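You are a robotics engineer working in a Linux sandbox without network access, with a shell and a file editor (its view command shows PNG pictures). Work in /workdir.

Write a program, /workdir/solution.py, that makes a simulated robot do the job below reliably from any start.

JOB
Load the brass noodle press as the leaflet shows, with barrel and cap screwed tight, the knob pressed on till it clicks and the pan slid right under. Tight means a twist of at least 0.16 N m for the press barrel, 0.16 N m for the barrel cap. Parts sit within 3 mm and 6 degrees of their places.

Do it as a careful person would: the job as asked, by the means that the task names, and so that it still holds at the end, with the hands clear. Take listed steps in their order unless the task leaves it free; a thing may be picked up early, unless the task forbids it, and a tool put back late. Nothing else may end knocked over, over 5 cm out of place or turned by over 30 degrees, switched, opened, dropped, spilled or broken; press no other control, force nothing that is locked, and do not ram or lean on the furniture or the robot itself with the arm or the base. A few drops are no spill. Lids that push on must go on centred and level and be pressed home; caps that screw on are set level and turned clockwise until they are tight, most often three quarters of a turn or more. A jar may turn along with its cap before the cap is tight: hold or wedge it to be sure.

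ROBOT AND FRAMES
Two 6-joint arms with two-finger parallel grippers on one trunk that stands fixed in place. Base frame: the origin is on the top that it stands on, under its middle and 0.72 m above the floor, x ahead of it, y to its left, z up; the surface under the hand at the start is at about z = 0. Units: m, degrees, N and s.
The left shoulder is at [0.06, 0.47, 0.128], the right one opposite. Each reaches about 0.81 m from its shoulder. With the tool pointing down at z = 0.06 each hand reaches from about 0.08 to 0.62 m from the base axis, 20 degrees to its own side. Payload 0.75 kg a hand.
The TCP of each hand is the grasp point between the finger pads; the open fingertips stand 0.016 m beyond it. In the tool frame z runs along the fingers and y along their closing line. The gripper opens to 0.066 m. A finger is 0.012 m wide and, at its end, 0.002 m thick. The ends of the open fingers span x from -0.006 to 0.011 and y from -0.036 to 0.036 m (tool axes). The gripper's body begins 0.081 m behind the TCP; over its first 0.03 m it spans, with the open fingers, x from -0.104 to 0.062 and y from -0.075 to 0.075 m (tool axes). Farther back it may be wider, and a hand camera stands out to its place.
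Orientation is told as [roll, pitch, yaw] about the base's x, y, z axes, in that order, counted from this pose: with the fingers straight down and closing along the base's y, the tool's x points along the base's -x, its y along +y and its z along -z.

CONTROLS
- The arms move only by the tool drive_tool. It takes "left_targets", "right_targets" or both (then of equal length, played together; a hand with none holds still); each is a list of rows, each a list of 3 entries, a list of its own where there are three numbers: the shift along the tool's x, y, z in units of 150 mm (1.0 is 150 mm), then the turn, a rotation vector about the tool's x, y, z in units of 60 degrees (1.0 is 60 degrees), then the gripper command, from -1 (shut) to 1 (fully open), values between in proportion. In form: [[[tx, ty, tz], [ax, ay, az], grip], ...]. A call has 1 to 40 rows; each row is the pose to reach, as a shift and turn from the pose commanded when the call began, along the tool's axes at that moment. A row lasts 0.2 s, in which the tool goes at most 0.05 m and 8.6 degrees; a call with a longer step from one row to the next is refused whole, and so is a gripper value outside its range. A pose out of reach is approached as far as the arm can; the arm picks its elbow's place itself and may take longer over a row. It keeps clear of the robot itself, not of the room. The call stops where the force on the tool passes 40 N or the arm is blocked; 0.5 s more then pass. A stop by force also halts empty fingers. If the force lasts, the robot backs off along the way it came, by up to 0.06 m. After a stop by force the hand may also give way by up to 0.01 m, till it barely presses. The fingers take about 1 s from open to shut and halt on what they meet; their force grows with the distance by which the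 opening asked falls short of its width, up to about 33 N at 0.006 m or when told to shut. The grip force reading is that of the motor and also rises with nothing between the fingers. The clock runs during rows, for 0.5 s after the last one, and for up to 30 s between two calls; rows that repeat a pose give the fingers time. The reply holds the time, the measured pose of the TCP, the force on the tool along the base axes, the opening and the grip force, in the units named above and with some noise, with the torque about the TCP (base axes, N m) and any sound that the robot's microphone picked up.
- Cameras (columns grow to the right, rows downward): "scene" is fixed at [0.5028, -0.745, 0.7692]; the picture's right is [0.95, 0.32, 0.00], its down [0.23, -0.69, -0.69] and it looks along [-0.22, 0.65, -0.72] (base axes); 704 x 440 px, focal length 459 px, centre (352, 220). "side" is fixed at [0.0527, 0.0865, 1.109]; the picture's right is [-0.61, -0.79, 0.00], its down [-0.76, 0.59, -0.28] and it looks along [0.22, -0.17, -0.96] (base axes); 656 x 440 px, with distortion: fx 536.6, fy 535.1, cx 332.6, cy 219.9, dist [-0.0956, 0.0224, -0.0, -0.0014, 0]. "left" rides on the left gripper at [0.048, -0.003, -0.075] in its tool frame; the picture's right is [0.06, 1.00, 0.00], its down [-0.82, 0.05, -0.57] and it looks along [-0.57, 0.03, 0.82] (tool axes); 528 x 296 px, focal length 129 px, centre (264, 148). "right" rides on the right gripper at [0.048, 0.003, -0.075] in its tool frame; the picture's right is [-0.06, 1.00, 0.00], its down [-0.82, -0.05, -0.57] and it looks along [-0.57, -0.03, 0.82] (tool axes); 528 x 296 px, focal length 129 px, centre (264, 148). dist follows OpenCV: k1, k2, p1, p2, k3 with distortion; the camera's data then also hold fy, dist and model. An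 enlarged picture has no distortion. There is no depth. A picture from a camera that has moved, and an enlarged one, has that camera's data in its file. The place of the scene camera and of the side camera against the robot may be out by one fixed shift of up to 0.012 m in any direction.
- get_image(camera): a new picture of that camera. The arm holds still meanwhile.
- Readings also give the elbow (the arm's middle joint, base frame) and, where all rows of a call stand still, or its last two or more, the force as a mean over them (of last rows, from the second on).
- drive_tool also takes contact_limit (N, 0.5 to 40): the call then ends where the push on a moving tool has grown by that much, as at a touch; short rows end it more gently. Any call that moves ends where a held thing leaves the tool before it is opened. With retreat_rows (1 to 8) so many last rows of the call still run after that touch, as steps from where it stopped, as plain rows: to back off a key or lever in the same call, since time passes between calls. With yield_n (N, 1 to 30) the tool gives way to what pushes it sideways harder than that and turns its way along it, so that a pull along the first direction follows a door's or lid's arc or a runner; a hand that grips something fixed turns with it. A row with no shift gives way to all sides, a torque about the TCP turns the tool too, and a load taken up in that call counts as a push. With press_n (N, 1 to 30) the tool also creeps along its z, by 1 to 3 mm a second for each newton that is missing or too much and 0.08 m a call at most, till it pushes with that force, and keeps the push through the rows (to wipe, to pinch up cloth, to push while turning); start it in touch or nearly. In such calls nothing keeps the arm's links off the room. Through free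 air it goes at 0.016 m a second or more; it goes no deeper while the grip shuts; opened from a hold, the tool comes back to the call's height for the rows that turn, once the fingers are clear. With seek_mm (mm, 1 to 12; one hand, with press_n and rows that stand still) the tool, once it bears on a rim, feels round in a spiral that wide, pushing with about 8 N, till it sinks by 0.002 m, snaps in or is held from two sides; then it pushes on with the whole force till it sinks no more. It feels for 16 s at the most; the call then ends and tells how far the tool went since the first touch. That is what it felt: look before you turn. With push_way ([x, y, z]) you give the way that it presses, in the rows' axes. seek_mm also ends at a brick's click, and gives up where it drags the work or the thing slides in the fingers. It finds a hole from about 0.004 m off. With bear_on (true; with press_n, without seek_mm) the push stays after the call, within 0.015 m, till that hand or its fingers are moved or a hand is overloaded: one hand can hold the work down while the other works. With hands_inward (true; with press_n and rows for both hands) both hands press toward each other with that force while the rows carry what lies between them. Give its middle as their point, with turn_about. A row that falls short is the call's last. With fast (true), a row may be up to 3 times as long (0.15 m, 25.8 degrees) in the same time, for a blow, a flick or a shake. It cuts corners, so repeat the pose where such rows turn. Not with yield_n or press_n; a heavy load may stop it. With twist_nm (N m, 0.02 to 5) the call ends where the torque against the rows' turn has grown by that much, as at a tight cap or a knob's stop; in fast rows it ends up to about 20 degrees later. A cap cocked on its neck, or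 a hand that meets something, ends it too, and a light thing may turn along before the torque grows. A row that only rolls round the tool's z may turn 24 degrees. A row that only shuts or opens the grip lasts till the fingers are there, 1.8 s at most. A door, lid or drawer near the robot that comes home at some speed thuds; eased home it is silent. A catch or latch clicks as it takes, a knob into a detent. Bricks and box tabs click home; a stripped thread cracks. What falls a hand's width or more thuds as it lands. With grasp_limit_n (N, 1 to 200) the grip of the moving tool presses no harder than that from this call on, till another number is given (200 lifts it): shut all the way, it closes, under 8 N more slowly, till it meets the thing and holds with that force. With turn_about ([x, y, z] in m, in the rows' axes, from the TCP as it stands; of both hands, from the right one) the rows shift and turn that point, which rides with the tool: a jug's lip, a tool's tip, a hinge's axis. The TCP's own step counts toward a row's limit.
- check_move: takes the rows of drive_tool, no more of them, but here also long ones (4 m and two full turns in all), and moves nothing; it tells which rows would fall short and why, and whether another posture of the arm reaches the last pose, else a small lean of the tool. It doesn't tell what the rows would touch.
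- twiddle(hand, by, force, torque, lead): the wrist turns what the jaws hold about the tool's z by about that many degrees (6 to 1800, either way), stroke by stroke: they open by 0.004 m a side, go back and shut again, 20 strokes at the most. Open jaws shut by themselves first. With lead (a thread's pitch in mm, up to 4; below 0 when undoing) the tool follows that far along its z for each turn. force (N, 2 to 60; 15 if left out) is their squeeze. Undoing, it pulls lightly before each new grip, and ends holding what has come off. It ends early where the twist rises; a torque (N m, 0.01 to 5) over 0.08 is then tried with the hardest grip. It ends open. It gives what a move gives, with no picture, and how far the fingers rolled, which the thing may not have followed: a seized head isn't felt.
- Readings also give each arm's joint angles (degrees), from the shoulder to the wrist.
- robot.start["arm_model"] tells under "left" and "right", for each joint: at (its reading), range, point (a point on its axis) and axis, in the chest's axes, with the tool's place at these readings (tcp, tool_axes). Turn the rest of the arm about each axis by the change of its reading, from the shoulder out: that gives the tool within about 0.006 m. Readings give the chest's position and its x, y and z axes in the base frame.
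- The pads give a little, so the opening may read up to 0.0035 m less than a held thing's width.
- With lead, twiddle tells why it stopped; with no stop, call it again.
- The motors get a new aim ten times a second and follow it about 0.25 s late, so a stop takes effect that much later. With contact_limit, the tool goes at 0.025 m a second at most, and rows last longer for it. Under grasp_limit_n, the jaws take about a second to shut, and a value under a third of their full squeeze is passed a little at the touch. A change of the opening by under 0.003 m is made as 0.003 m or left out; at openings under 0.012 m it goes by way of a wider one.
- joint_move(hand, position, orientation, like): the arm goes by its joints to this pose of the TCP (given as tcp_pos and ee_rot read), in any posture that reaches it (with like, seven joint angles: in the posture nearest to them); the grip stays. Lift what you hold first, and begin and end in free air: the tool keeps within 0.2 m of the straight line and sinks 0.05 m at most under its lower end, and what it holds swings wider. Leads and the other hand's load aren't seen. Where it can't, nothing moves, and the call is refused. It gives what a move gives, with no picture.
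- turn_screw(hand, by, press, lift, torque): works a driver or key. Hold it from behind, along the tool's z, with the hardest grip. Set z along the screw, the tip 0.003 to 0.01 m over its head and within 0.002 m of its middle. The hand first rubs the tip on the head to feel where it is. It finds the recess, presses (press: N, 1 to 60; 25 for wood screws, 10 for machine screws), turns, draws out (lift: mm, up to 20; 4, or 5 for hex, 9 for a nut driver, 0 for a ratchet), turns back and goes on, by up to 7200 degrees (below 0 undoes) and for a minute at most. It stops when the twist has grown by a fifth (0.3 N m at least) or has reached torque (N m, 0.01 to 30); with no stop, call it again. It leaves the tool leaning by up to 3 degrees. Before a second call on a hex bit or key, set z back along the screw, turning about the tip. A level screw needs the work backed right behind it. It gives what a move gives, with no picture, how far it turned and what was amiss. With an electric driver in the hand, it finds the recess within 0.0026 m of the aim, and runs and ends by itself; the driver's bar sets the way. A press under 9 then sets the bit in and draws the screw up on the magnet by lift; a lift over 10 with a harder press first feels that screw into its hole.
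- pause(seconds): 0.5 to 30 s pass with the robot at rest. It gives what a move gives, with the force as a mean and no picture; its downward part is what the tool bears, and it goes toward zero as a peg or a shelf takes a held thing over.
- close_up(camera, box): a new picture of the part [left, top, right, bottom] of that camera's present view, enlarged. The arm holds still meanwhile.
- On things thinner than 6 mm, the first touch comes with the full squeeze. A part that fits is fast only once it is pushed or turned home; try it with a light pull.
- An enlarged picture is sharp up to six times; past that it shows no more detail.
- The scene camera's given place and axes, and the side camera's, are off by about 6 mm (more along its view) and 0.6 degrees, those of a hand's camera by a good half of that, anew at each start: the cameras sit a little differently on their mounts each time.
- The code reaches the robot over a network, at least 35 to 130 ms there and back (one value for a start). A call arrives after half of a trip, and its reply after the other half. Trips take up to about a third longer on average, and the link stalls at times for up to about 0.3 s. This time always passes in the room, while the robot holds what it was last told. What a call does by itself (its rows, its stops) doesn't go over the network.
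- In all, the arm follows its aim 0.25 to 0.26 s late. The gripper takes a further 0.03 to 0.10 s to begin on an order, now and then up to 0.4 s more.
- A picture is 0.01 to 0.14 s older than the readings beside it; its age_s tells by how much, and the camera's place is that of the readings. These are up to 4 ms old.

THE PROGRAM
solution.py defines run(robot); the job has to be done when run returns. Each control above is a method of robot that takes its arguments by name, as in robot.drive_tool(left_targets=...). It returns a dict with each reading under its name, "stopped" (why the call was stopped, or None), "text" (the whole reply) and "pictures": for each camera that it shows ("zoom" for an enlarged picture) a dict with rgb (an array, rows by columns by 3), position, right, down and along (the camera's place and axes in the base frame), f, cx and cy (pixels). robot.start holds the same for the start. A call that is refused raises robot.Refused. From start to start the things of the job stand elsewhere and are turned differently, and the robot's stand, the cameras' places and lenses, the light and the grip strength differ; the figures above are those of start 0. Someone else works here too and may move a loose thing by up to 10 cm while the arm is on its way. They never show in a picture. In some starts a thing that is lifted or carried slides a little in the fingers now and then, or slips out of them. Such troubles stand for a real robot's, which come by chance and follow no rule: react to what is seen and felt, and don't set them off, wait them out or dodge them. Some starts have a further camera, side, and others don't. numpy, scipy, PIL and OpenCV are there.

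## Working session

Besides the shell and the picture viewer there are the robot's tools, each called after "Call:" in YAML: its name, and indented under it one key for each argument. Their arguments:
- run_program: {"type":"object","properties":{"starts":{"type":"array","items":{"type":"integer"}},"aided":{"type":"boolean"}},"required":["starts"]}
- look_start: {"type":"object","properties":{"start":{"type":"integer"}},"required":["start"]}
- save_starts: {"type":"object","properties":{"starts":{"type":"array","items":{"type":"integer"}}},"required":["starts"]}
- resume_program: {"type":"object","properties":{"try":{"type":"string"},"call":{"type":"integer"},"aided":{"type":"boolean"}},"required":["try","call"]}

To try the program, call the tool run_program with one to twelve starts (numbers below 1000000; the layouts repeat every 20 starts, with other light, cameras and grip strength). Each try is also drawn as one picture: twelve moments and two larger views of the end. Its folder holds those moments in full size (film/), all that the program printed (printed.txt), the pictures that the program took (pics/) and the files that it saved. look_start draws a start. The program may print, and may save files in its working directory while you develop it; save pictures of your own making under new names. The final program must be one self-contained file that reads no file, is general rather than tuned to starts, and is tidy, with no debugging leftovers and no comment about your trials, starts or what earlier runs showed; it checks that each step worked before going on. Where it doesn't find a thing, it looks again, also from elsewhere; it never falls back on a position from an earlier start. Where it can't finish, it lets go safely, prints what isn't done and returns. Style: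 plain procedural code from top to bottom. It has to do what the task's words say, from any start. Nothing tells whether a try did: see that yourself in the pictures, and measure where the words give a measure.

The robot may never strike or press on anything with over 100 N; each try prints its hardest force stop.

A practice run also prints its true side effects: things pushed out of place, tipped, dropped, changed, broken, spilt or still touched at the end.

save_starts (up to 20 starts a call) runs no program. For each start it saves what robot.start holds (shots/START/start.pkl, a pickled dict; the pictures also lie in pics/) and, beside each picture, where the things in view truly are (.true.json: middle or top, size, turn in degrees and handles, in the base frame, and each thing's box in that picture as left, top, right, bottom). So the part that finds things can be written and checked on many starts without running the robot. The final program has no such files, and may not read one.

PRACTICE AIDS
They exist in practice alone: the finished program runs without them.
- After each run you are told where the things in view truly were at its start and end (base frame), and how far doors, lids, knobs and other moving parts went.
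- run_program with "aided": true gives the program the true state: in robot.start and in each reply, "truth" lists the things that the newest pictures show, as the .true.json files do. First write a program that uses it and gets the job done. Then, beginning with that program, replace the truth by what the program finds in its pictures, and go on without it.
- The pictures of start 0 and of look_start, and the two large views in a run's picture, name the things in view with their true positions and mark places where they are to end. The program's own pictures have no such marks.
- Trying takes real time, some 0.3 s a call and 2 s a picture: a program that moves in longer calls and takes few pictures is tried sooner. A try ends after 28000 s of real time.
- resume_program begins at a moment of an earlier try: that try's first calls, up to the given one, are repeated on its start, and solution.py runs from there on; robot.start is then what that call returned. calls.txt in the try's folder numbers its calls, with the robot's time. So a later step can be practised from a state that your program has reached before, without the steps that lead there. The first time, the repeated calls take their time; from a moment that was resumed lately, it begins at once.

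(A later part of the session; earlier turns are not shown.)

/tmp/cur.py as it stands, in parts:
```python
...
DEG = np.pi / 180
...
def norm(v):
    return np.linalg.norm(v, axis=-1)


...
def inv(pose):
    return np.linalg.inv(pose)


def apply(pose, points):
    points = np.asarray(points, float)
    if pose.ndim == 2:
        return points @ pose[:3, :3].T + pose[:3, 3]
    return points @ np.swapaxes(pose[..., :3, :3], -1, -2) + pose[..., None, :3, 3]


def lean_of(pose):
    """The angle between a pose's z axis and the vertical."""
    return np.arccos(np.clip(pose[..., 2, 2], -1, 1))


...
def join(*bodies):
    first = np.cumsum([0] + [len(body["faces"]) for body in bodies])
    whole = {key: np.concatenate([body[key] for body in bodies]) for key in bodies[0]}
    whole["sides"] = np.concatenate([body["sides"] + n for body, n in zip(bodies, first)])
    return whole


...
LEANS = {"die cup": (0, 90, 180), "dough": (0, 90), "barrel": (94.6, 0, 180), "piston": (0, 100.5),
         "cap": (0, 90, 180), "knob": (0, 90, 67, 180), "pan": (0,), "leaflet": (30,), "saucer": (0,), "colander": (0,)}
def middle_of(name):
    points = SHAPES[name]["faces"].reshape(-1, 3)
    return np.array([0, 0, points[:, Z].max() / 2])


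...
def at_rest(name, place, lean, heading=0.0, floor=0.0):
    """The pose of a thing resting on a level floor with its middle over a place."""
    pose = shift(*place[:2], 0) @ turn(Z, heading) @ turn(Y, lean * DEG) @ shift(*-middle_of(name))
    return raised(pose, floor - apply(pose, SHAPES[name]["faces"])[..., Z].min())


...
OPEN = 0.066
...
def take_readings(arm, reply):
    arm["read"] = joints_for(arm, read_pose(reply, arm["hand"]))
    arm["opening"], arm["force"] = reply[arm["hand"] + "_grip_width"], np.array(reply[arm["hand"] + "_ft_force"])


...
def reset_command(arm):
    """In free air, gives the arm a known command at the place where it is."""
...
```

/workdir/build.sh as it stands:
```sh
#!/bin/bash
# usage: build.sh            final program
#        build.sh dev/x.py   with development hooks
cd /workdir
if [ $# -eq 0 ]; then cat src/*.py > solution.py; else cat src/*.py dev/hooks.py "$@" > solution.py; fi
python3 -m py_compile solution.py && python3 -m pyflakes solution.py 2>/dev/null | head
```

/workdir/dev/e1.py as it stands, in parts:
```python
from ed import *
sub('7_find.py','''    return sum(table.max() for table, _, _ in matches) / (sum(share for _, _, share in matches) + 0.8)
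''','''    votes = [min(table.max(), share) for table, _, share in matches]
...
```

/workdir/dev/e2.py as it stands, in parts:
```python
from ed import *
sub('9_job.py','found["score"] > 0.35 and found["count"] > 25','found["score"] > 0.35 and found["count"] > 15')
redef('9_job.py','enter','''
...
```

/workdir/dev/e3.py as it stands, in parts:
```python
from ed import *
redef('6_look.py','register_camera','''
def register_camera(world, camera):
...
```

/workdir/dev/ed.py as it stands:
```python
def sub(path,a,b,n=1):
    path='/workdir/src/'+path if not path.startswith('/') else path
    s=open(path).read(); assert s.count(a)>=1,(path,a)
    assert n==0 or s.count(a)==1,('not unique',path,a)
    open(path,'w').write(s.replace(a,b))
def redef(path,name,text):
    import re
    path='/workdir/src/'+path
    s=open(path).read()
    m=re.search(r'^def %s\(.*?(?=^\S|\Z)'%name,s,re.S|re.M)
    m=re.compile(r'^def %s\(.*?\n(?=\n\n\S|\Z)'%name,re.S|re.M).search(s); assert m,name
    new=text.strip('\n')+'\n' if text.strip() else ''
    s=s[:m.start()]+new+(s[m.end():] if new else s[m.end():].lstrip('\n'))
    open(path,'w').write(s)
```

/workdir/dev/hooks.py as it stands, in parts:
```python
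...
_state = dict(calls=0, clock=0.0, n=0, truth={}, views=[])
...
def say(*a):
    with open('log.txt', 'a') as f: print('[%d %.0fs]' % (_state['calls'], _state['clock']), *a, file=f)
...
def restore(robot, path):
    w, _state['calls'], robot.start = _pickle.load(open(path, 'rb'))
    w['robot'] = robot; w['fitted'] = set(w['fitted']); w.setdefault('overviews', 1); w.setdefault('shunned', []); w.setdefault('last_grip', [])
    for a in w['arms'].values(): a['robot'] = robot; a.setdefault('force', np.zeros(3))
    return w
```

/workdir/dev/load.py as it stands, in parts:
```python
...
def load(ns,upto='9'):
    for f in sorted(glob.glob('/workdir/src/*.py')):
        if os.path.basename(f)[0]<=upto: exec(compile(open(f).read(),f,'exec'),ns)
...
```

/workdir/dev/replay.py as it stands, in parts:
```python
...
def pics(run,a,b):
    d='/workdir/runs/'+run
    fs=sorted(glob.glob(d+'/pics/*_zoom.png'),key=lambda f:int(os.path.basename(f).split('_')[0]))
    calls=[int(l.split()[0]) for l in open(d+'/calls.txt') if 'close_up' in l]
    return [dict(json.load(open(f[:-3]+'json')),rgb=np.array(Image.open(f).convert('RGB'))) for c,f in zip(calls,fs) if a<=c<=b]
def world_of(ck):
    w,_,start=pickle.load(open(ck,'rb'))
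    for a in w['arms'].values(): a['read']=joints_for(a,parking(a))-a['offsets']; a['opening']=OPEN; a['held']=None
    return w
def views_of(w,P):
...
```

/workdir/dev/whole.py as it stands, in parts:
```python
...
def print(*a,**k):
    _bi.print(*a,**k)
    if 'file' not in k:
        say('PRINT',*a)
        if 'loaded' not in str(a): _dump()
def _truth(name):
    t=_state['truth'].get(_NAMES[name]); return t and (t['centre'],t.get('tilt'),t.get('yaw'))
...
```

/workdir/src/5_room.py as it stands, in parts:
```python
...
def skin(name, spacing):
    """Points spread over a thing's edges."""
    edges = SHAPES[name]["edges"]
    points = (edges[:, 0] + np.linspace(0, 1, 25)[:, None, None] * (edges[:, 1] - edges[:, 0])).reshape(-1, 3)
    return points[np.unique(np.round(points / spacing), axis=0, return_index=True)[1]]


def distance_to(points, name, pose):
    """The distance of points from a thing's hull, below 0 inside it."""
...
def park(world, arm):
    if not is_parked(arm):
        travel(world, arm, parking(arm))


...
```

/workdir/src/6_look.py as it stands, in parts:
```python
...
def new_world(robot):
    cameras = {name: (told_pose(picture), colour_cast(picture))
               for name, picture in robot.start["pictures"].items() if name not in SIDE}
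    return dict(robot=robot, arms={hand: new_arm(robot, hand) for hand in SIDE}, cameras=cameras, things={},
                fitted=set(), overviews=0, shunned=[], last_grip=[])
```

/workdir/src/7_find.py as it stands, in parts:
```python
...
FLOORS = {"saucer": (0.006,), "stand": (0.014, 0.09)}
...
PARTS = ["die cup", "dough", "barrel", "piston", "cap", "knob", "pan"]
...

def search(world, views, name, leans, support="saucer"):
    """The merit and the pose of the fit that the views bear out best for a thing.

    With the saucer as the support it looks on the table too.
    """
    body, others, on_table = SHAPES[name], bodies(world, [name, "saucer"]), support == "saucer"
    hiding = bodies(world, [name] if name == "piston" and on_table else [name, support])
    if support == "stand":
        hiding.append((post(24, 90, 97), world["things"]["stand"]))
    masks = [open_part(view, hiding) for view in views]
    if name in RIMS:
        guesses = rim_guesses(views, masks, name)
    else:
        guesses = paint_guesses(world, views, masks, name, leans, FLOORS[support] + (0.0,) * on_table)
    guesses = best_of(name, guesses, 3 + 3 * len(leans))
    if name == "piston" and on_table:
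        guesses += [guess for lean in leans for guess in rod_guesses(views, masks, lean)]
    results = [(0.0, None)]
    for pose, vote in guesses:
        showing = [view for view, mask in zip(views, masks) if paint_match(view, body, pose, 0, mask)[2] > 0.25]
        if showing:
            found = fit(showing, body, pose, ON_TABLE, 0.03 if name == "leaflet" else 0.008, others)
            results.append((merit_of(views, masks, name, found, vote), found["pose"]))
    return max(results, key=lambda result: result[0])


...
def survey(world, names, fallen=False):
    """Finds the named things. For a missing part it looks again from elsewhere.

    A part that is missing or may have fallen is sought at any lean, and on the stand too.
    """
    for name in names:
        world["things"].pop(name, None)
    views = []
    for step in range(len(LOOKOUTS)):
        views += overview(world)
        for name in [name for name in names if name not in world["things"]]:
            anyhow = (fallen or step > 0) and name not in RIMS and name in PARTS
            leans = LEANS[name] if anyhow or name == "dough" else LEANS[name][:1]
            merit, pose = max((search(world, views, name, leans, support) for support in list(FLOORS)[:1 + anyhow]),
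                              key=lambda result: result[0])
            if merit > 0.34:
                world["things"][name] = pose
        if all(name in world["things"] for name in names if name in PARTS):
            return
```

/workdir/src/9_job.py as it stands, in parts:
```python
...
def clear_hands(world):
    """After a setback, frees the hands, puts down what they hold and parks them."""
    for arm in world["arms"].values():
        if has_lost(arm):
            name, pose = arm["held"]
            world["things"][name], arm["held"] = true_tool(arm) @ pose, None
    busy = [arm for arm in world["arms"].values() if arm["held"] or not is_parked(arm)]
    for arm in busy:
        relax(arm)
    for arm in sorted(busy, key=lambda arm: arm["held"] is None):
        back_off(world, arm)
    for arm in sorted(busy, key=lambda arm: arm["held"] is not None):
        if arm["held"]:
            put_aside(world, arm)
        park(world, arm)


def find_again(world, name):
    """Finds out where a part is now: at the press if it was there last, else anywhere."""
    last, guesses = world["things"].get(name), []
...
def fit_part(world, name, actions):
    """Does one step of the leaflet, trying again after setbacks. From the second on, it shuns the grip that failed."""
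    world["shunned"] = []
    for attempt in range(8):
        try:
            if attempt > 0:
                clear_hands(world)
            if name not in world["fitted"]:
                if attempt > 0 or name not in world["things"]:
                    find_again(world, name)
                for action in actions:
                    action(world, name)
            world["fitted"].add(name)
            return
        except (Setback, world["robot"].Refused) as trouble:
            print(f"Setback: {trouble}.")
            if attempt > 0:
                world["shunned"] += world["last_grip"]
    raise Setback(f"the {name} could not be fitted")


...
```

```bash
cd /workdir/dev && cat > e8.py <<'EOF'
from ed import sub
sub('7_find.py','''def search(world, views, name, leans, support="saucer"):
    """The merit and the pose of the fit that the views bear out best for a thing.
''','''def overlaps(world, name, pose):
    """Tells whether a part at a pose would reach into another part."""
    points = apply(pose, skin(name, 0.012))
    return name in PARTS and any(distance_to(points, other, place).min() < -0.005
                                 for other, place in world["things"].items() if other in PARTS)


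def search(world, views, name, leans, support):
    """Merit and pose of each fit of a thing that the views bear out.
''')
sub('7_find.py','''    results = [(0.0, None)]
''','''    results = []
''')
sub('7_find.py','''    return max(results, key=lambda result: result[0])
''','''    return [(merit, pose) for merit, pose in results if merit > 0.34 and not overlaps(world, name, pose)]


def tries_at(world, name, pose):
    """How often the work on a part has failed after it was thought to lie there."""
    return sum(norm(apply(pose, middle_of(name)) - apply(tried, middle_of(name))) < 0.03 for tried in world["tried"])
''')
sub('7_find.py','''            merit, pose = max((search(world, views, name, leans, support) for support in list(FLOORS)[:1 + anyhow]),
                              key=lambda result: result[0])
            if merit > 0.34:
                world["things"][name] = pose
''','''            fits = [(merit - 0.1 * tries_at(world, name, pose), pose) for support in list(FLOORS)[:1 + anyhow]
                    for merit, pose in search(world, views, name, leans, support)]
            if fits:
                world["things"][name] = max(fits, key=lambda result: result[0])[1]
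''')
sub('6_look.py','''overviews=0, shunned=[], last_grip=[])''','''overviews=0, tried=[], shunned=[], last_grip=[])''')
sub('9_job.py','''    park(world, arm)
    survey(world, [name], fallen=True)
''','''    park(world, arm)
    if last is not None:
        world["tried"].append(last)
    survey(world, [name], fallen=True)
''')
sub('9_job.py','''    world["shunned"] = []
''','''    world["tried"], world["shunned"] = [], []
''')
sub('/workdir/dev/hooks.py',"w.setdefault('shunned', [])","w.setdefault('shunned', []); w.setdefault('tried', [])")
EOF
python3 e8.py; grep -n "search(" ../src/*.py; cat > t35.py <<'EOF'
from replay import *
import replay
run='075_start321'
w=world_of('/workdir/runs/%s/ck_survey.pkl'%run); w['tried']=[]; del w['things']['die cup']
for a,b in [(33,52),(60,79),(80,99),(100,119)]:
    V=views_of(w,pics(run,a,b))
    print(a,[('%.2f'%m,(P[:3,3]*1000).round(),round(lean_of(P)/DEG)) for s in FLOORS for m,P in search(w,V,'die cup',LEANS['die cup'],s)])
EOF
python3 t35.py; cat data2.py; sed -n 1,212p ../src/9_job.py
```

```text
../src/7_find.py:172:def search(world, views, name, leans, support):
../src/7_find.py:235:                    for merit, pose in search(world, views, name, leans, support)]
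33 [('0.43', array([186., 200.,  17.]), 180), ('0.48', array([186., 200.,   0.]), 0), ('0.39', array([322.,  19.,  19.]), 90)]
60 [('0.48', array([186., 199.,  17.]), 180), ('0.52', array([187., 199.,  -0.]), 0)]
80 [('0.44', array([188., 198.,  17.]), 180), ('0.47', array([188., 199.,  -0.]), 0)]
100 [('0.43', array([186., 200.,  17.]), 180), ('0.47', array([186., 200.,   0.]), 0), ('0.38', array([322.,  19.,  19.]), 90)]
from data import *
import os,cv2
def pictures_of(d):
    fs=sorted(glob.glob(d+'/pics/*_zoom.png'),key=lambda f:int(os.path.basename(f).split('_')[0]))
    calls=[int(l.split()[0]) for l in open(d+'/calls.txt') if 'close_up' in l]
    return dict(zip(calls,fs))
def load_pic(f):
    p=json.load(open(f[:-4]+'.json')); p['rgb']=cv2.imread(f)[...,::-1].copy(); return p
def view_from(w,start,f):
    p=load_pic(f)
    for c in w['cameras']:
        if norm(np.array(p['position'])-start['pictures'][c]['position'])<0.001:
            return dict(view_of(p,w['cameras'][c][0],w['cameras'][c][1],robot_covers(w)),tag=c)
    best=None
    for h,arm in w['arms'].items():
        tool=told_pose(p)@inv(arm['camera']); read=joints_for(arm,tool)
        cost=-slack(arm,read+arm['offsets']).clip(max=0)*10+norm(tool[:3,3]-arm['shoulder'])
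        if best is None or cost<best[0]: best=cost,arm,read
    _,arm,read=best
    tool=tool_at(arm,read+arm['offsets'])
    return dict(view_of(p,tool@arm['camera']@arm['mount'],arm['cast'],robot_covers(w,arm)+[(fingers(OPEN),tool)]),tag=arm['hand'],file=f)
def layout_truth(s):
    truth={}
    for f in glob.glob(f'/workdir/shots/{s%20}/pics/*.true.json'):
        for t in json.load(open(f))['things']: truth.setdefault(t['name'],t)
    T={n:true_pose(n,truth[t]) for n,t in NAMES.items() if t in truth}
    return T
STANDS={0:(.38,.05),1:(.18,-.05),2:(.33,0),3:(.33,.1),4:(.38,-.05),5:(.33,0),6:(.33,0),7:(.33,-.05),8:(.28,-.05),9:(.33,-.05),10:(.33,0),11:(.33,-.05),12:(.33,0),13:(.38,-.05),14:(.38,-.05),15:(.38,-.05),16:(.33,.1),17:(.38,-.05),18:(.33,0),19:(.33,0)}
def run_data(d,steps=1):
    d='/workdir/runs/'+d; s=int(d.split('start')[1])
    w,n,start=pickle.load(open(d+'/ck_bearings.pkl','rb'))
    n2=pickle.load(open(d+'/ck_survey.pkl','rb'))[1]
    P=pictures_of(d); ks=[k for k in P if n<k<=n2][:(3*len(w['cameras'])+8)*steps]
    V=[view_from(w,start,P[k]) for k in ks]
    fix=w['things']['stand']@shift(-STANDS[s%20][0],-STANDS[s%20][1],0)
    return V,w,{k:fix@T for k,T in layout_truth(s).items()}
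def all_data():
    for s in STARTS: yield str(s),lambda s=s: survey_data(s)
    for f in sorted(glob.glob('/workdir/runs/0[3-9]*/ck_survey.pkl')):
        d=f.split('/')[-2]
        if os.path.exists(f.replace('survey','bearings')): yield d,lambda d=d: run_data(d)


# ---------------------------------------------------------------- fitting parts together

# Heights of a part's foot over the table: where it must be centred, where it comes to rest, where it ends.
HEIGHTS = {"die cup": (0.097, 0.09, 0.09), "dough": (0.107, 0.0932, 0.0932), "barrel": (0.099, 0.096, 0.09),
           "piston": (0.17, 0.138, 0.138), "cap": (0.17, 0.1668, 0.1608), "knob": (0.226, 0.2156, 0.2134)}
ROD_TIP, CAP_HOLE, CAP_TOP, PITCH = 0.088, 0.0115, 0.0164, 0.002


def press_so_far(world):
    """The stand and the parts fitted to it, as one body in the stand's frame."""
    things, into = world["things"], inv(world["things"]["stand"])
    return join(SHAPES["stand"], *[moved(SHAPES[name], into @ things[name]) for name in world["fitted"]])


def views_of_work(world, arm, points, alone=False):
    """Views of points at the press, each camera set right by the press's outline. The hand's own comes first."""
    stand, press, other = world["things"]["stand"], press_so_far(world), other_arm(world, arm)
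    others, views = bodies(world, ["stand", *world["fitted"]]), [look(world, arm, points)]
    if not alone:
        views += [] if is_parked(other) else [look(world, other, points)]
        views += [look_fixed(world, camera, points) for camera in world["cameras"]]
    for view in views:
        found = fit([view], press, stand, [0.002] * 3 + [0.006] * 3, 0.003, others, shift(*np.mean(points, 0)))
        view["sure"] = found["score"] > 0.35 and found["score"] * found["count"] > 13
        view["error"] = stand @ inv(found["pose"]) if view["sure"] else np.eye(4)
        view["pose"] = view["error"] @ view["pose"]
        view["covers"] = [(body, view["error"] @ pose) for body, pose in view["covers"]]
    return views[:1] + [view for view in views[1:] if view["sure"]]


def hand_error(world, arm, name):
    """Where the hand truly is against where its joints tell, as seen on a part at the press."""
    return views_of_work(world, arm, corners(name, world["things"][name], 0.04), alone=True)[0]["error"]


def aim(world, arm, pose):
    """Looks at the held part and the press together; returns the tool pose that would give the part a pose."""
    name, held = arm["held"]
    points = np.concatenate([corners(name, true_tool(arm) @ held, 0.01), corners(name, pose, 0.025)])
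    own, *rest = views_of_work(world, arm, points)
    error = own["error"]
    fit_load(world, arm, [own, *rest] if own["sure"] else [own], error @ true_tool(arm))
    if rest and not own["sure"]:
        told = true_tool(arm) @ arm["held"][1]
        found = fit(rest, load_shape(arm), told, [0.004, 0.004, 0.002] + [0.01] * 3, 0.005, bodies(world, [name]))
        error = found["pose"] @ inv(told) if found["score"] > 0.35 else error
    return inv(error) @ tool_for(arm, pose, error @ true_tool(arm))


def lowered(world, arm, height):
    """The world as it will be once the arm has brought the held part's foot down to a height."""
    tool = raised(true_tool(arm), height - (true_tool(arm) @ arm["held"][1])[Z, 3])
    return dict(world, arms={**world["arms"], arm["hand"]: dict(arm, read=joints_for(arm, tool) - arm["offsets"])})


def watch(world, arm):
    """Gives the other hand's camera a side view of the place for the held part, where it can have one."""
    watcher, (gate, rest, _) = other_arm(world, arm), HEIGHTS[arm["held"][0]]
    try:
        place = viewpoint(lowered(world, arm, rest), watcher, on_axis(world, gate)[:3, 3], 0.26, tilt=49 * DEG)
        travel(world, watcher, place)
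    except Setback:
        park(world, watcher)


def enter(world, arm, gate, depth, short):
    """Centres the held part over a gate and lowers it by depth beyond; it may stay short of that by so much.

    The last tries aim a little off, in the direction that the hand's camera judges worst.
    """
    name, ahead = arm["held"][0], unit(np.cross(true_tool(arm)[:3, Y], [0, 0, 1]))
    for nudge in (0, 0, 0.0012, -0.0012):
        place = shift(*nudge * ahead) @ gate
        goal = aim(world, arm, place)
        go_straight(arm, raised(goal, 0.012), 0.008)
        creep(arm, raised(goal, 0.006), arm["held"][1][:3, 3], step=0.003)
        goal = aim(world, arm, place)
        creep(arm, raised(goal, -depth), arm["held"][1][:3, 3], depth)
        goal = aim(world, arm, place)
        reached = inv(goal @ arm["held"][1]) @ true_tool(arm) @ arm["held"][1]
        if reached[Z, 3] < short - depth and lean_of(reached) < 8 * DEG:
            return
        go_straight(arm, raised(goal, 0.02), 0.008)
    raise Setback(f"the {name} does not go into its place")


def on_axis(world, height):
    return raised(world["things"]["stand"], height)


def rod_tip(world):
    return shift(*apply(world["things"]["piston"], [0, 0, ROD_TIP]))


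def nearest_arm(world):
    return min(world["arms"].values(), key=lambda arm: norm(arm["shoulder"] - world["things"]["stand"][:3, 3]))


def inspect(world, arm, name, guesses):
    """Measures where a part at the press is, favouring the first guess, and tells whether it shows."""
    views = views_of_work(world, arm, corners(name, guesses[0], 0.025))
    spread = [0.003, 0.003, 0.0005, 0.003, 0.003, 0.03] if name == "pan" else [0.003, 0.003, 0.004, 0.06, 0.06, 0.03]
    fits = [fit(views, SHAPES[name], pose, spread, 0.004, bodies(world, [name])) for pose in guesses]
    found = max(fits, key=lambda entry: entry["score"] + 0.08 * (entry is fits[0]))
    if found["score"] > 0.35:
        world["things"][name] = right_way_round(views, name, found["pose"])
    return found["score"] > 0.35


def place_at_press(world, name):
    """A part's foot in the stand's frame."""
    return (inv(world["things"]["stand"]) @ world["things"][name])[:3, 3]


def is_seated(world, name, highest):
    """Tells whether a part stands on the press's axis, at most so high."""
    place = place_at_press(world, name)
    return (norm(place[:2]) < 0.0035 and HEIGHTS[name][2] - 0.004 < place[Z] < highest
            and lean_of(world["things"][name]) < 6 * DEG)


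def check_seat(world, arm, name, height, play):
    shows = inspect(world, arm, name, [on_axis(world, height), world["things"][name]])
    if not shows or not is_seated(world, name, height + play):
        raise Setback(f"the {name} does not seem to sit in its place")


def put_in(world, name):
    """Brings a part to the press, lowers it into its place and lets go."""
    gate, rest, _ = HEIGHTS[name]
    if is_seated(world, name, rest + 0.004):
        return
    top = {"barrel": HEIGHTS["piston"][1], "cap": HEIGHTS["knob"][0]}.get(name, gate)
    arm = fetch(world, name, [on_axis(world, rest), on_axis(world, top + 0.022)])
    watch(world, arm)
    if name == "barrel":
        enter(world, arm, on_axis(world, top - 0.008), 0.008, 0.005)
    if name == "cap":
        enter(world, arm, raised(rod_tip(world), -CAP_HOLE), 0.012, 0.006)
    if name in ("dough", "piston"):
        enter(world, arm, on_axis(world, gate), gate - rest - 0.002, 0.003)
    else:
        enter(world, arm, on_axis(world, gate), gate - rest + 0.002, 0.006 if name == "die cup" else 0.004)
    let_go(world, arm)
    check_seat(world, arm, name, rest, 0.004)


def screw(world, name):
    """Turns a part that rests on its thread clockwise, stroke by stroke, until it is tight."""
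    _, rest, end = HEIGHTS[name]
    axis, arm = world["things"]["stand"][:3, 3], nearest_arm(world)
    bearing = np.arctan2(*(axis - arm["shoulder"])[[Y, X]])
    top, grip = 2 * middle_of(name)[Z], {"barrel": 0.054, "cap": 0.007}[name]
    park(world, other_arm(world, arm))
    arm["asked"] = OPEN
    travel(world, arm, hand_pose(*axis[:2], rest + top + 0.03, bearing, 15 * DEG))
    back = inv(hand_error(world, arm, name))
    go_straight(arm, back @ hand_pose(*axis[:2], rest + grip + 0.01, bearing), 0.01)
    twist, firm, turned = 0.0, 0.0, 0.0
    for stroke in range(7):
        roll(arm, -160 * DEG - arm["command"][5])
        height = max(rest - 0.0017 * stroke, end) + grip
        goal = back @ hand_pose(*axis[:2], height, heading_of(true_tool(arm) @ DOWN))
        go_straight(arm, raised(goal, 0.007), 0.01)
        creep(arm, goal, np.zeros(3), step=0.003)
        set_grip(arm, 0)
        while arm["command"][5] < 150 * DEG and twist < 0.45 and firm < 40 * DEG:
            step = 15 * DEG if twist < 0.18 else 3 * DEG
            twist, turned = roll(arm, step), turned + step
            firm = firm + step if twist > 0.27 else 0.0
        set_grip(arm, OPEN)
        if twist >= 0.45 or firm >= 40 * DEG:
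            break
    roll(arm, -arm["command"][5])
    go_straight(arm, back @ hand_pose(*axis[:2], rest + top + 0.04, bearing, 15 * DEG), 0.01)
    if twist < 0.27:
        raise Setback(f"the {name} does not get tight")
    if turned < 0.85 * (rest - end) / PITCH * 2 * np.pi:
        check_seat(world, arm, name, end, 0.0025)
    world["things"][name] = on_axis(world, end)


def hold_rod(world, arm):
    """Grips the piston's rod with the fingers lying on the cap, so that a push on the rod spares the dough."""
    cap, later = world["things"]["cap"], lowered(world, other_arm(world, arm), HEIGHTS["knob"][2])
    choices = hand_pose(0, 0, CAP_TOP + 0.009, SPINS, np.array([[-75], [-67.5], [75]]) * DEG) @ shift(*-PAD)
    later["things"] = {name: pose for name, pose in world["things"].items() if name != "piston"}
    tool = cap @ best_grip(later, arm, "cap", [cap, raised(cap, 0.005)], choices)
    arm["asked"] = open_width("piston")
    travel(world, arm, raised(tool @ shift(0, 0, -0.07), 0.005))
    for distance in (0.03, 0):
        back = inv(hand_error(world, arm, "cap"))
        close_in(arm, raised(back @ tool @ shift(0, 0, -distance), 0.003))
    go_straight(arm, raised(back @ tool, -0.009), 0.005, free=False)
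    set_grip(arm, 0)
    if abs(arm["opening"] + 0.001 - GRIPS["piston"][1]) > 0.003:
        raise Setback("the fingers missed the rod")


def sight_rod(world, arm):
    """Measures how the rod leans in the cap's hole."""
    upright, hole = world["things"]["piston"], raised(world["things"]["cap"], CAP_TOP)
    views = views_of_work(world, arm, corners("piston", upright, 0.02))
    spread = [0.0005, 0.0005, 0.001, 0.02, 0.02, 0.01]
    found = fit(views, SHAPES["piston"], upright, spread, 0.003, bodies(world, ["piston"]), hole)
    if found["score"] > 0.35:
        world["things"]["piston"] = found["pose"]


def leave_rod(arm):
```

```bash
cd /workdir/dev && cat > t36.py <<'EOF'
import pickle,glob,sys,numpy as np
exec(''.join(open(f).read() for f in sorted(glob.glob('/workdir/src/*.py'))))
n=0; G=[]
for f in sorted(glob.glob('/workdir/runs/0[5-7]*/ck_survey.pkl')):
    w,c,s=pickle.load(open(f,'rb')); n+=1
    for name in PARTS:
        if name in w['things']:
            pts=apply(w['things'][name],skin(name,0.012))
            G.append((min((distance_to(pts,o,P).min(),o) for o,P in w['things'].items() if o in PARTS and o!=name),name,f[14:28]))
print(n); [print(g) for g in sorted(G)[:10]]
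EOF
python3 t36.py; cat ../src/4_arm.py
```

```text
72
((np.float64(-0.010499133476959579), 'barrel'), 'die cup', '075_start321/c')
((np.float64(-0.006891357144550064), 'die cup'), 'barrel', '075_start321/c')
((np.float64(0.01858740807919348), 'barrel'), 'dough', '057_start108/c')
((np.float64(0.01878826004218808), 'barrel'), 'dough', '075_start168/c')
((np.float64(0.019231302520582458), 'barrel'), 'dough', '064_start148/c')
((np.float64(0.022085375310438197), 'dough'), 'barrel', '057_start108/c')
((np.float64(0.0222983094402095), 'dough'), 'barrel', '075_start168/c')
((np.float64(0.022569468568310627), 'dough'), 'barrel', '064_start148/c')
((np.float64(0.02486187923421708), 'cap'), 'die cup', '056_start94/ck')
((np.float64(0.025006454217853646), 'cap'), 'die cup', '050_start74/ck')


# ---------------------------------------------------------------- arms

SIDE = {"left": 1, "right": -1}
UPPER_ARM, FOREARM, HAND_LENGTH, ELBOW_KINK = 0.30594, 0.3, 0.1998, np.arctan2(0.06, 0.3)
LOWEST = np.array([-150, -90, 17, -150, 14, -170]) * DEG
HIGHEST = np.array([150, 62, 160, 150, 122, 170]) * DEG
FRICTION = np.array([0.16, 0.8, 0.5, 0.12, 0.24, 0.13]) * DEG
STIFFNESS = np.array([43, 265, 227, 10, 37, 10.4])
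OPEN = 0.066
PAD = np.array([0.0027, 0, 0.009])


class Setback(Exception):
    """A step did not go as planned."""


def links(arm, joints):
    """The frames of forearm (at the elbow) and tool."""
    swing, shoulder, elbow, twist, bend, roll = np.moveaxis(joints, -1, 0)
    forearm = (shift(*arm["shoulder"]) @ turn(Z, swing) @ turn(Y, shoulder + ELBOW_KINK)
               @ shift(0, 0, UPPER_ARM) @ turn(Y, elbow - ELBOW_KINK))
    return forearm, (forearm @ shift(0, 0, FOREARM) @ turn(Z, twist) @ turn(Y, bend)
                     @ turn(Z, roll) @ shift(0, 0, HAND_LENGTH))


def tool_at(arm, joints):
    return links(arm, joints)[1]


def joints_for(arm, tool):
    """The joint angles that give a tool pose; beyond reach, those of the stretched arm."""
    wrist = tool[..., :3, 3] - tool[..., :3, Z] * HAND_LENGTH - arm["shoulder"]
    swing = np.arctan2(wrist[..., Y], wrist[..., X])
    elbow = np.arccos(np.clip((norm(wrist) ** 2 - UPPER_ARM ** 2 - FOREARM ** 2) / (2 * UPPER_ARM * FOREARM), -1, 1))
    shoulder = (np.arctan2(norm(wrist[..., :2]), wrist[..., Z])
                - np.arctan2(FOREARM * np.sin(elbow), UPPER_ARM + FOREARM * np.cos(elbow)))
    rest = turn(Y, -shoulder - elbow) @ turn(Z, -swing) @ tool
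    return np.stack([swing, shoulder - ELBOW_KINK, elbow + ELBOW_KINK, np.arctan2(rest[..., 1, 2], rest[..., 0, 2]),
                     lean_of(rest), np.arctan2(rest[..., 2, 1], -rest[..., 2, 0])], -1)


def slack(arm, joints):
    """How far the joints stay from the ends of their useful ranges; below 0 is out of reach."""
    read = joints - arm["offsets"]
    margin = np.minimum(read - LOWEST, HIGHEST - read)
    margin[..., 2] = np.minimum(margin[..., 2], joints[..., 2] - LOWEST[2])
    return margin.min(-1)


def read_pose(reply, hand):
    angles = Rotation.from_euler("xyz", reply[hand + "_ee_rot"], degrees=True)
    return from_vector(np.r_[reply[hand + "_tcp_pos"], angles.as_rotvec()]) @ DOWN


def new_arm(robot, hand):
    start = robot.start
    shoulder = np.add(start["arm_model"][hand]["point"][1], start["chest position"])
    picture = start["pictures"][hand]
    arm = dict(robot=robot, hand=hand, shoulder=shoulder, offsets=np.zeros(6), mount=np.eye(4),
               camera=inv(read_pose(start, hand)) @ told_pose(picture), cast=colour_cast(picture),
               sightings=[], tips=None, way=np.zeros(6), drift=np.zeros(6), asked=OPEN, held=None, gripped=0.0,
               command=None)
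    take_readings(arm, start)
    return arm


def take_readings(arm, reply):
    arm["read"] = joints_for(arm, read_pose(reply, arm["hand"]))
    arm["opening"], arm["force"] = reply[arm["hand"] + "_grip_width"], np.array(reply[arm["hand"] + "_ft_force"])


def true_joints(arm):
    return arm["read"] + arm["offsets"]


def true_tool(arm):
    return tool_at(arm, true_joints(arm))


def lead(arm, joints, way):
    """How far the command must lie beyond the joints, against gravity and friction."""
    forearm = -0.46 * DEG * np.sin(joints[1] + joints[2])
    sag = np.array([0, forearm - 1.25 * DEG * np.sin(joints[1] + ELBOW_KINK), forearm, 0, 0, 0])
    return sag + arm["drift"] + FRICTION * way


def guess_command(arm):
    """After a call that set the command by itself, takes it to be what holds the arm here."""
    arm["way"] = np.zeros(6)
    arm["command"] = arm["read"] + lead(arm, arm["read"], arm["way"])


def reset_command(arm):
    """In free air, gives the arm a known command at the place where it is."""
    arm["drift"] = np.zeros(6)
    guess_command(arm)
    pose = tool_at(arm, arm["command"])
    angles = Rotation.from_matrix((pose @ DOWN)[:3, :3]).as_euler("xyz", degrees=True)
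    take_readings(arm, arm["robot"].joint_move(hand=arm["hand"], position=pose[:3, 3].tolist(),
                                               orientation=angles.tolist()))


def has_lost(arm):
    return arm["held"] is not None and arm["opening"] < 0.6 * arm["gripped"]


def drive(arm, commands, **options):
    """Plays commanded joint angles, one row each, and returns the last reply."""
    for first in range(0, len(commands), 40):
        rows, part = [], commands[first:first + 40]
        for pose in inv(tool_at(arm, arm["command"])) @ tool_at(arm, np.array(part)):
            vector = to_vector(pose)
            rows.append([(vector[:3] / 0.15).tolist(), (vector[3:] / (60 * DEG)).tolist(),
                         float(2 * arm["asked"] / OPEN - 1)])
        reply = arm["robot"].drive_tool(**{arm["hand"] + "_targets": rows}, **options)
        take_readings(arm, reply)
        arm["command"] = part[-1]
        # To keep clear of itself the robot cuts commands short; the joints then lag with no force to show for it.
        lag = abs(arm["command"] - arm["read"] - lead(arm, arm["read"], 0))[1:3].max()
        if reply["stopped"] or (norm(arm["force"]) < 9 and (lag > 2 * DEG or "out of reach" in reply["text"])):
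            guess_command(arm)
        if reply["stopped"]:
            break
    if has_lost(arm):
        raise Setback(f"the {arm['held'][0]} slipped out of the fingers")
    return reply


def steps_between(arm, first, last, stride):
    """Joint angles from first (left out) to last, with the tool moving by stride at most."""
    count = 1
    while True:
        path = first + np.linspace(0, 1, count + 1)[:, None] * (last - first)
        poses = tool_at(arm, path)
        moves = np.array([to_vector(step) for step in inv(poses[:-1]) @ poses[1:]])
        excess = max(norm(moves[:, :3]).max() / stride, norm(moves[:, 3:]).max() / (7.5 * DEG))
        if excess <= 1:
            return list(path[1:])
        count = max(count + 1, int(count * excess))


def follow(arm, path, stride=0.04, free=True, **options):
    """Moves through true joint angles. In free air it also learns how the joints trail."""
    commands, before, begin = [arm["command"]], arm["read"], arm["read"]
    for joints in np.array(path) - arm["offsets"]:
        moving = abs(joints - before) > 0.02 * DEG
        arm["way"] = np.where(moving, np.sign(joints - before), 0.5 * arm["way"])
        command = joints + lead(arm, joints, arm["way"])
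        taut = before + lead(arm, before, arm["way"])
        if norm(joints - before) > 3 * DEG and norm(taut - commands[-1]) > 0.7 * DEG:
            commands += steps_between(arm, commands[-1], taut, 0.04)
        commands += steps_between(arm, commands[-1], command, stride if len(commands) > 1 else max(stride, 0.025))
        before = joints
    reply = drive(arm, commands[1:], **options)
    if reply["stopped"] and free:
        raise Setback(f"the {arm['hand']} arm was stopped: {reply['stopped']}")
    short = np.where(moving, joints - arm["read"], 0)
    if free and abs(short).max() > 2 * DEG and norm(arm["force"]) < 9:
        guess_command(arm)
        reply = follow(arm, [path[-1]], stride, False)
    elif free:
        arm["drift"] = np.clip(arm["drift"] + 0.4 * short, -0.8 * DEG, 0.8 * DEG)
    return reply


def straight(arm, goal, begin=None):
    """True joint angles along the straight line from the tool's pose to the goal."""
    begin = true_tool(arm) if begin is None else begin
    vector = to_vector(inv(begin) @ goal)
    count = int(max(norm(vector[:3]) / 0.015, norm(vector[3:]) / (5 * DEG))) + 1
    return joints_for(arm, np.array([begin @ from_vector(vector * (k + 1) / count) for k in range(count)]))


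def go_straight(arm, goal, stride=0.025, **options):
    return follow(arm, straight(arm, goal), stride, **options)


def steer(arm, move, point):
    """Shifts the command for a point of the tool. The wrist, which sticks least, makes the level part."""
    joints, tool = true_joints(arm), true_tool(arm)
    wrist = apply(tool, [0, 0, -HAND_LENGTH])
    lever = apply(tool, point) - wrist
    swing = np.array([-move[Y], move[X], 0]) / lever[Z]
    swung = shift(*wrist) @ from_vector(np.r_[0, 0, move[Z] - np.cross(swing, lever)[Z], swing]) @ shift(*-wrist) @ tool
    step, before = joints_for(arm, swung) - joints, arm["way"]
    arm["way"] = np.where((abs(step) > 0.1 * DEG) & [0, 1, 1, 0, 0, 0] & (move[Z] < 0), np.sign(step), before)
    return drive(arm, [arm["command"] + step + 0.6 * FRICTION * (arm["way"] - before)])


def creep(arm, goal, point, gate=0.0, step=0.002, give=0.006):
    """Lowers a point of the tool in short steps to where the goal has it. Returns the height left.

    The point is kept on the goal's vertical, the more strictly the nearer it comes to the
    gate's height over the goal. The descent ends where the tool, bearing on something, falls
    behind by about give.
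    """
    target, behind, waits = apply(goal, point), 0.0, 0
    while True:
        off = apply(true_tool(arm), point) - target
        if off[Z] < 0.0007 or behind > give * np.interp(arm["force"][Z], (4, 7, 18), (3, 1, 0)):
            return off[Z]
        astray = norm(off[:2]) > 0.0008 + 0.3 * abs(off[Z] - gate) and off[Z] > gate - 0.002 and waits < 4
        waits = waits + 1 if astray else 0
        down = 0.0 if astray else min(max(step, 0.3 * abs(off[Z] - gate)), 3 * step, max(off[Z], 0.0012))
        gain = 0.4 + 0.5 * ramp(norm(off[:2]), 0.0007, 0.002) if off[Z] > gate - 0.002 else 0.3
        if steer(arm, np.r_[-gain * off[:2], -down], point)["stopped"]:
            raise Setback(f"the {arm['hand']} hand ran into something")
        behind = max(behind + down - (off[Z] + target[Z] - apply(true_tool(arm), point)[Z]), -0.002)


def make_up(arm, goal):
    """Adds to the command most of what the joints fall short of a pose."""
    short = joints_for(arm, goal) - true_joints(arm)
    drive(arm, steps_between(arm, arm["command"], arm["command"] + 0.75 * short, 0.02))


def close_in(arm, goal):
    """Goes to a pose in free air, as exactly as the joints allow."""
    go_straight(arm, goal, 0.012)
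    for _ in range(4):
        if norm(true_tool(arm)[:3, 3] - goal[:3, 3]) > 0.0015:
            make_up(arm, goal)


def push(arm, joints, force):
    """Sets the command so far beyond true joint angles that the pads, if held there, push with a force."""
    pads = apply(tool_at(arm, joints + 1e-4 * np.eye(7, 6)), [PAD])[:, 0]
    command = joints - arm["offsets"] + lead(arm, joints, 0) + (pads[:6] - pads[6]) / 1e-4 @ force / STIFFNESS
    arm["way"] = np.zeros(6)
    return drive(arm, steps_between(arm, arm["command"], command, 0.02) + [command])


def relax(arm):
    """Takes back whatever the arm is pushing with."""
    push(arm, true_joints(arm), np.zeros(3))


def roll(arm, angle):
    """Turns the last joint alone. Returns the twist that it then bears."""
    count = int(abs(angle) / (20 * DEG)) + 1
    reply = drive(arm, [arm["command"] + np.eye(6)[5] * angle * (k + 1) / count for k in range(count)])
    if reply["stopped"]:
        raise Setback(f"the {arm['hand']} wrist was stopped: {reply['stopped']}")
    return 0.5 * (reply[arm["hand"] + "_moment"][Z] + STIFFNESS[5] * (arm["command"] - arm["read"])[5])


def set_grip(arm, opening, force=200):
    """Opens or shuts the fingers with the arm at rest."""
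    arm["asked"] = float(np.clip(opening, 0, OPEN))
    return drive(arm, [arm["command"]] * 2, grasp_limit_n=force)
```

```bash
cd /workdir && cat > dev/r2.py <<'EOF'
_RESUME='x'
def new_world(robot):
    now=robot.start
    w=restore(robot,'/workdir/runs/075_start166/ck_piston.pkl'); _state['calls']=523
    for a in w['arms'].values():
        take_readings(a,now); a['asked']=OPEN; reset_command(a)
    w['things']['cap']=at_rest('cap',(0.399,-0.095),0)
    return w
STEPS=STEPS[:5]
_take=take
def take(world,arm,name,kind):
    say('TAKE',name,'est',apply(inv(world['things']['stand'])@world['things'][name],middle_of(name))*1000,'lean %.0f'%(lean_of(world['things'][name])/DEG),'truth',_truth(name))
    return _take(world,arm,name,kind)
EOF
./build.sh dev/dbg.py dev/whole.py dev/r2.py
```

```text
(no output)
```

Call:
resume_program:
  try: "075_start166"
  call: 523
  aided: true

```text
start 166: the program ran to its end; ended at 1707 s after 720 calls; force stops 0; side effects: none; picture: runs/076_start166/film.png
truly, at the start (base frame, m): die cup middle [0.166, -0.054, 0.009], turned -27.0 degrees; pandan dough middle [0.324, 0.391, 0.023], turned 179.0 degrees; piston middle [0.39, 0.116, 0.044], turned 139.0 degrees; catch pan middle [0.367, -0.282, 0.02], turned -136.0 degrees; press barrel middle [0.434, 0.204, 0.026], turned -18.0 degrees; barrel cap middle [0.403, -0.126, 0.009], turned 92.0 degrees; push knob middle [0.098, -0.246, 0.016], turned 90.0 degrees; flat dough saucer middle [0.24, 0.3, 0.003], turned -90.0 degrees; leaflet middle [0.621, 0.03, 0.133], turned -83.0 degrees
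truly, at the end (base frame, m): die cup middle [0.33, 0.0, 0.099], turned -40.0 degrees; pandan dough middle [0.33, -0.001, 0.116], turned 130.0 degrees; piston middle [0.33, -0.001, 0.182], turned 124.0 degrees; catch pan middle [0.441, -0.313, 0.02], turned -137.0 degrees; press barrel middle [0.33, 0.0, 0.13], turned 139.0 degrees; barrel cap middle [0.147, 0.003, 0.009], turned 60.0 degrees; push knob middle [0.098, -0.246, 0.016], turned 90.0 degrees; flat dough saucer middle [0.24, 0.3, 0.003], turned -90.0 degrees
Setback: the cap is not where it was.
Setback: the cap is not where it was.
Setback: the cap is not where it was.
Setback: the cap is not where it was.
Setback: the cap is not where it was.
Setback: the cap is not where it was.
Setback: the cap does not go into its place.
Setback: the cap does not go into its place.
Stopping: the cap could not be fitted. Not fitted: cap, knob, pan
```

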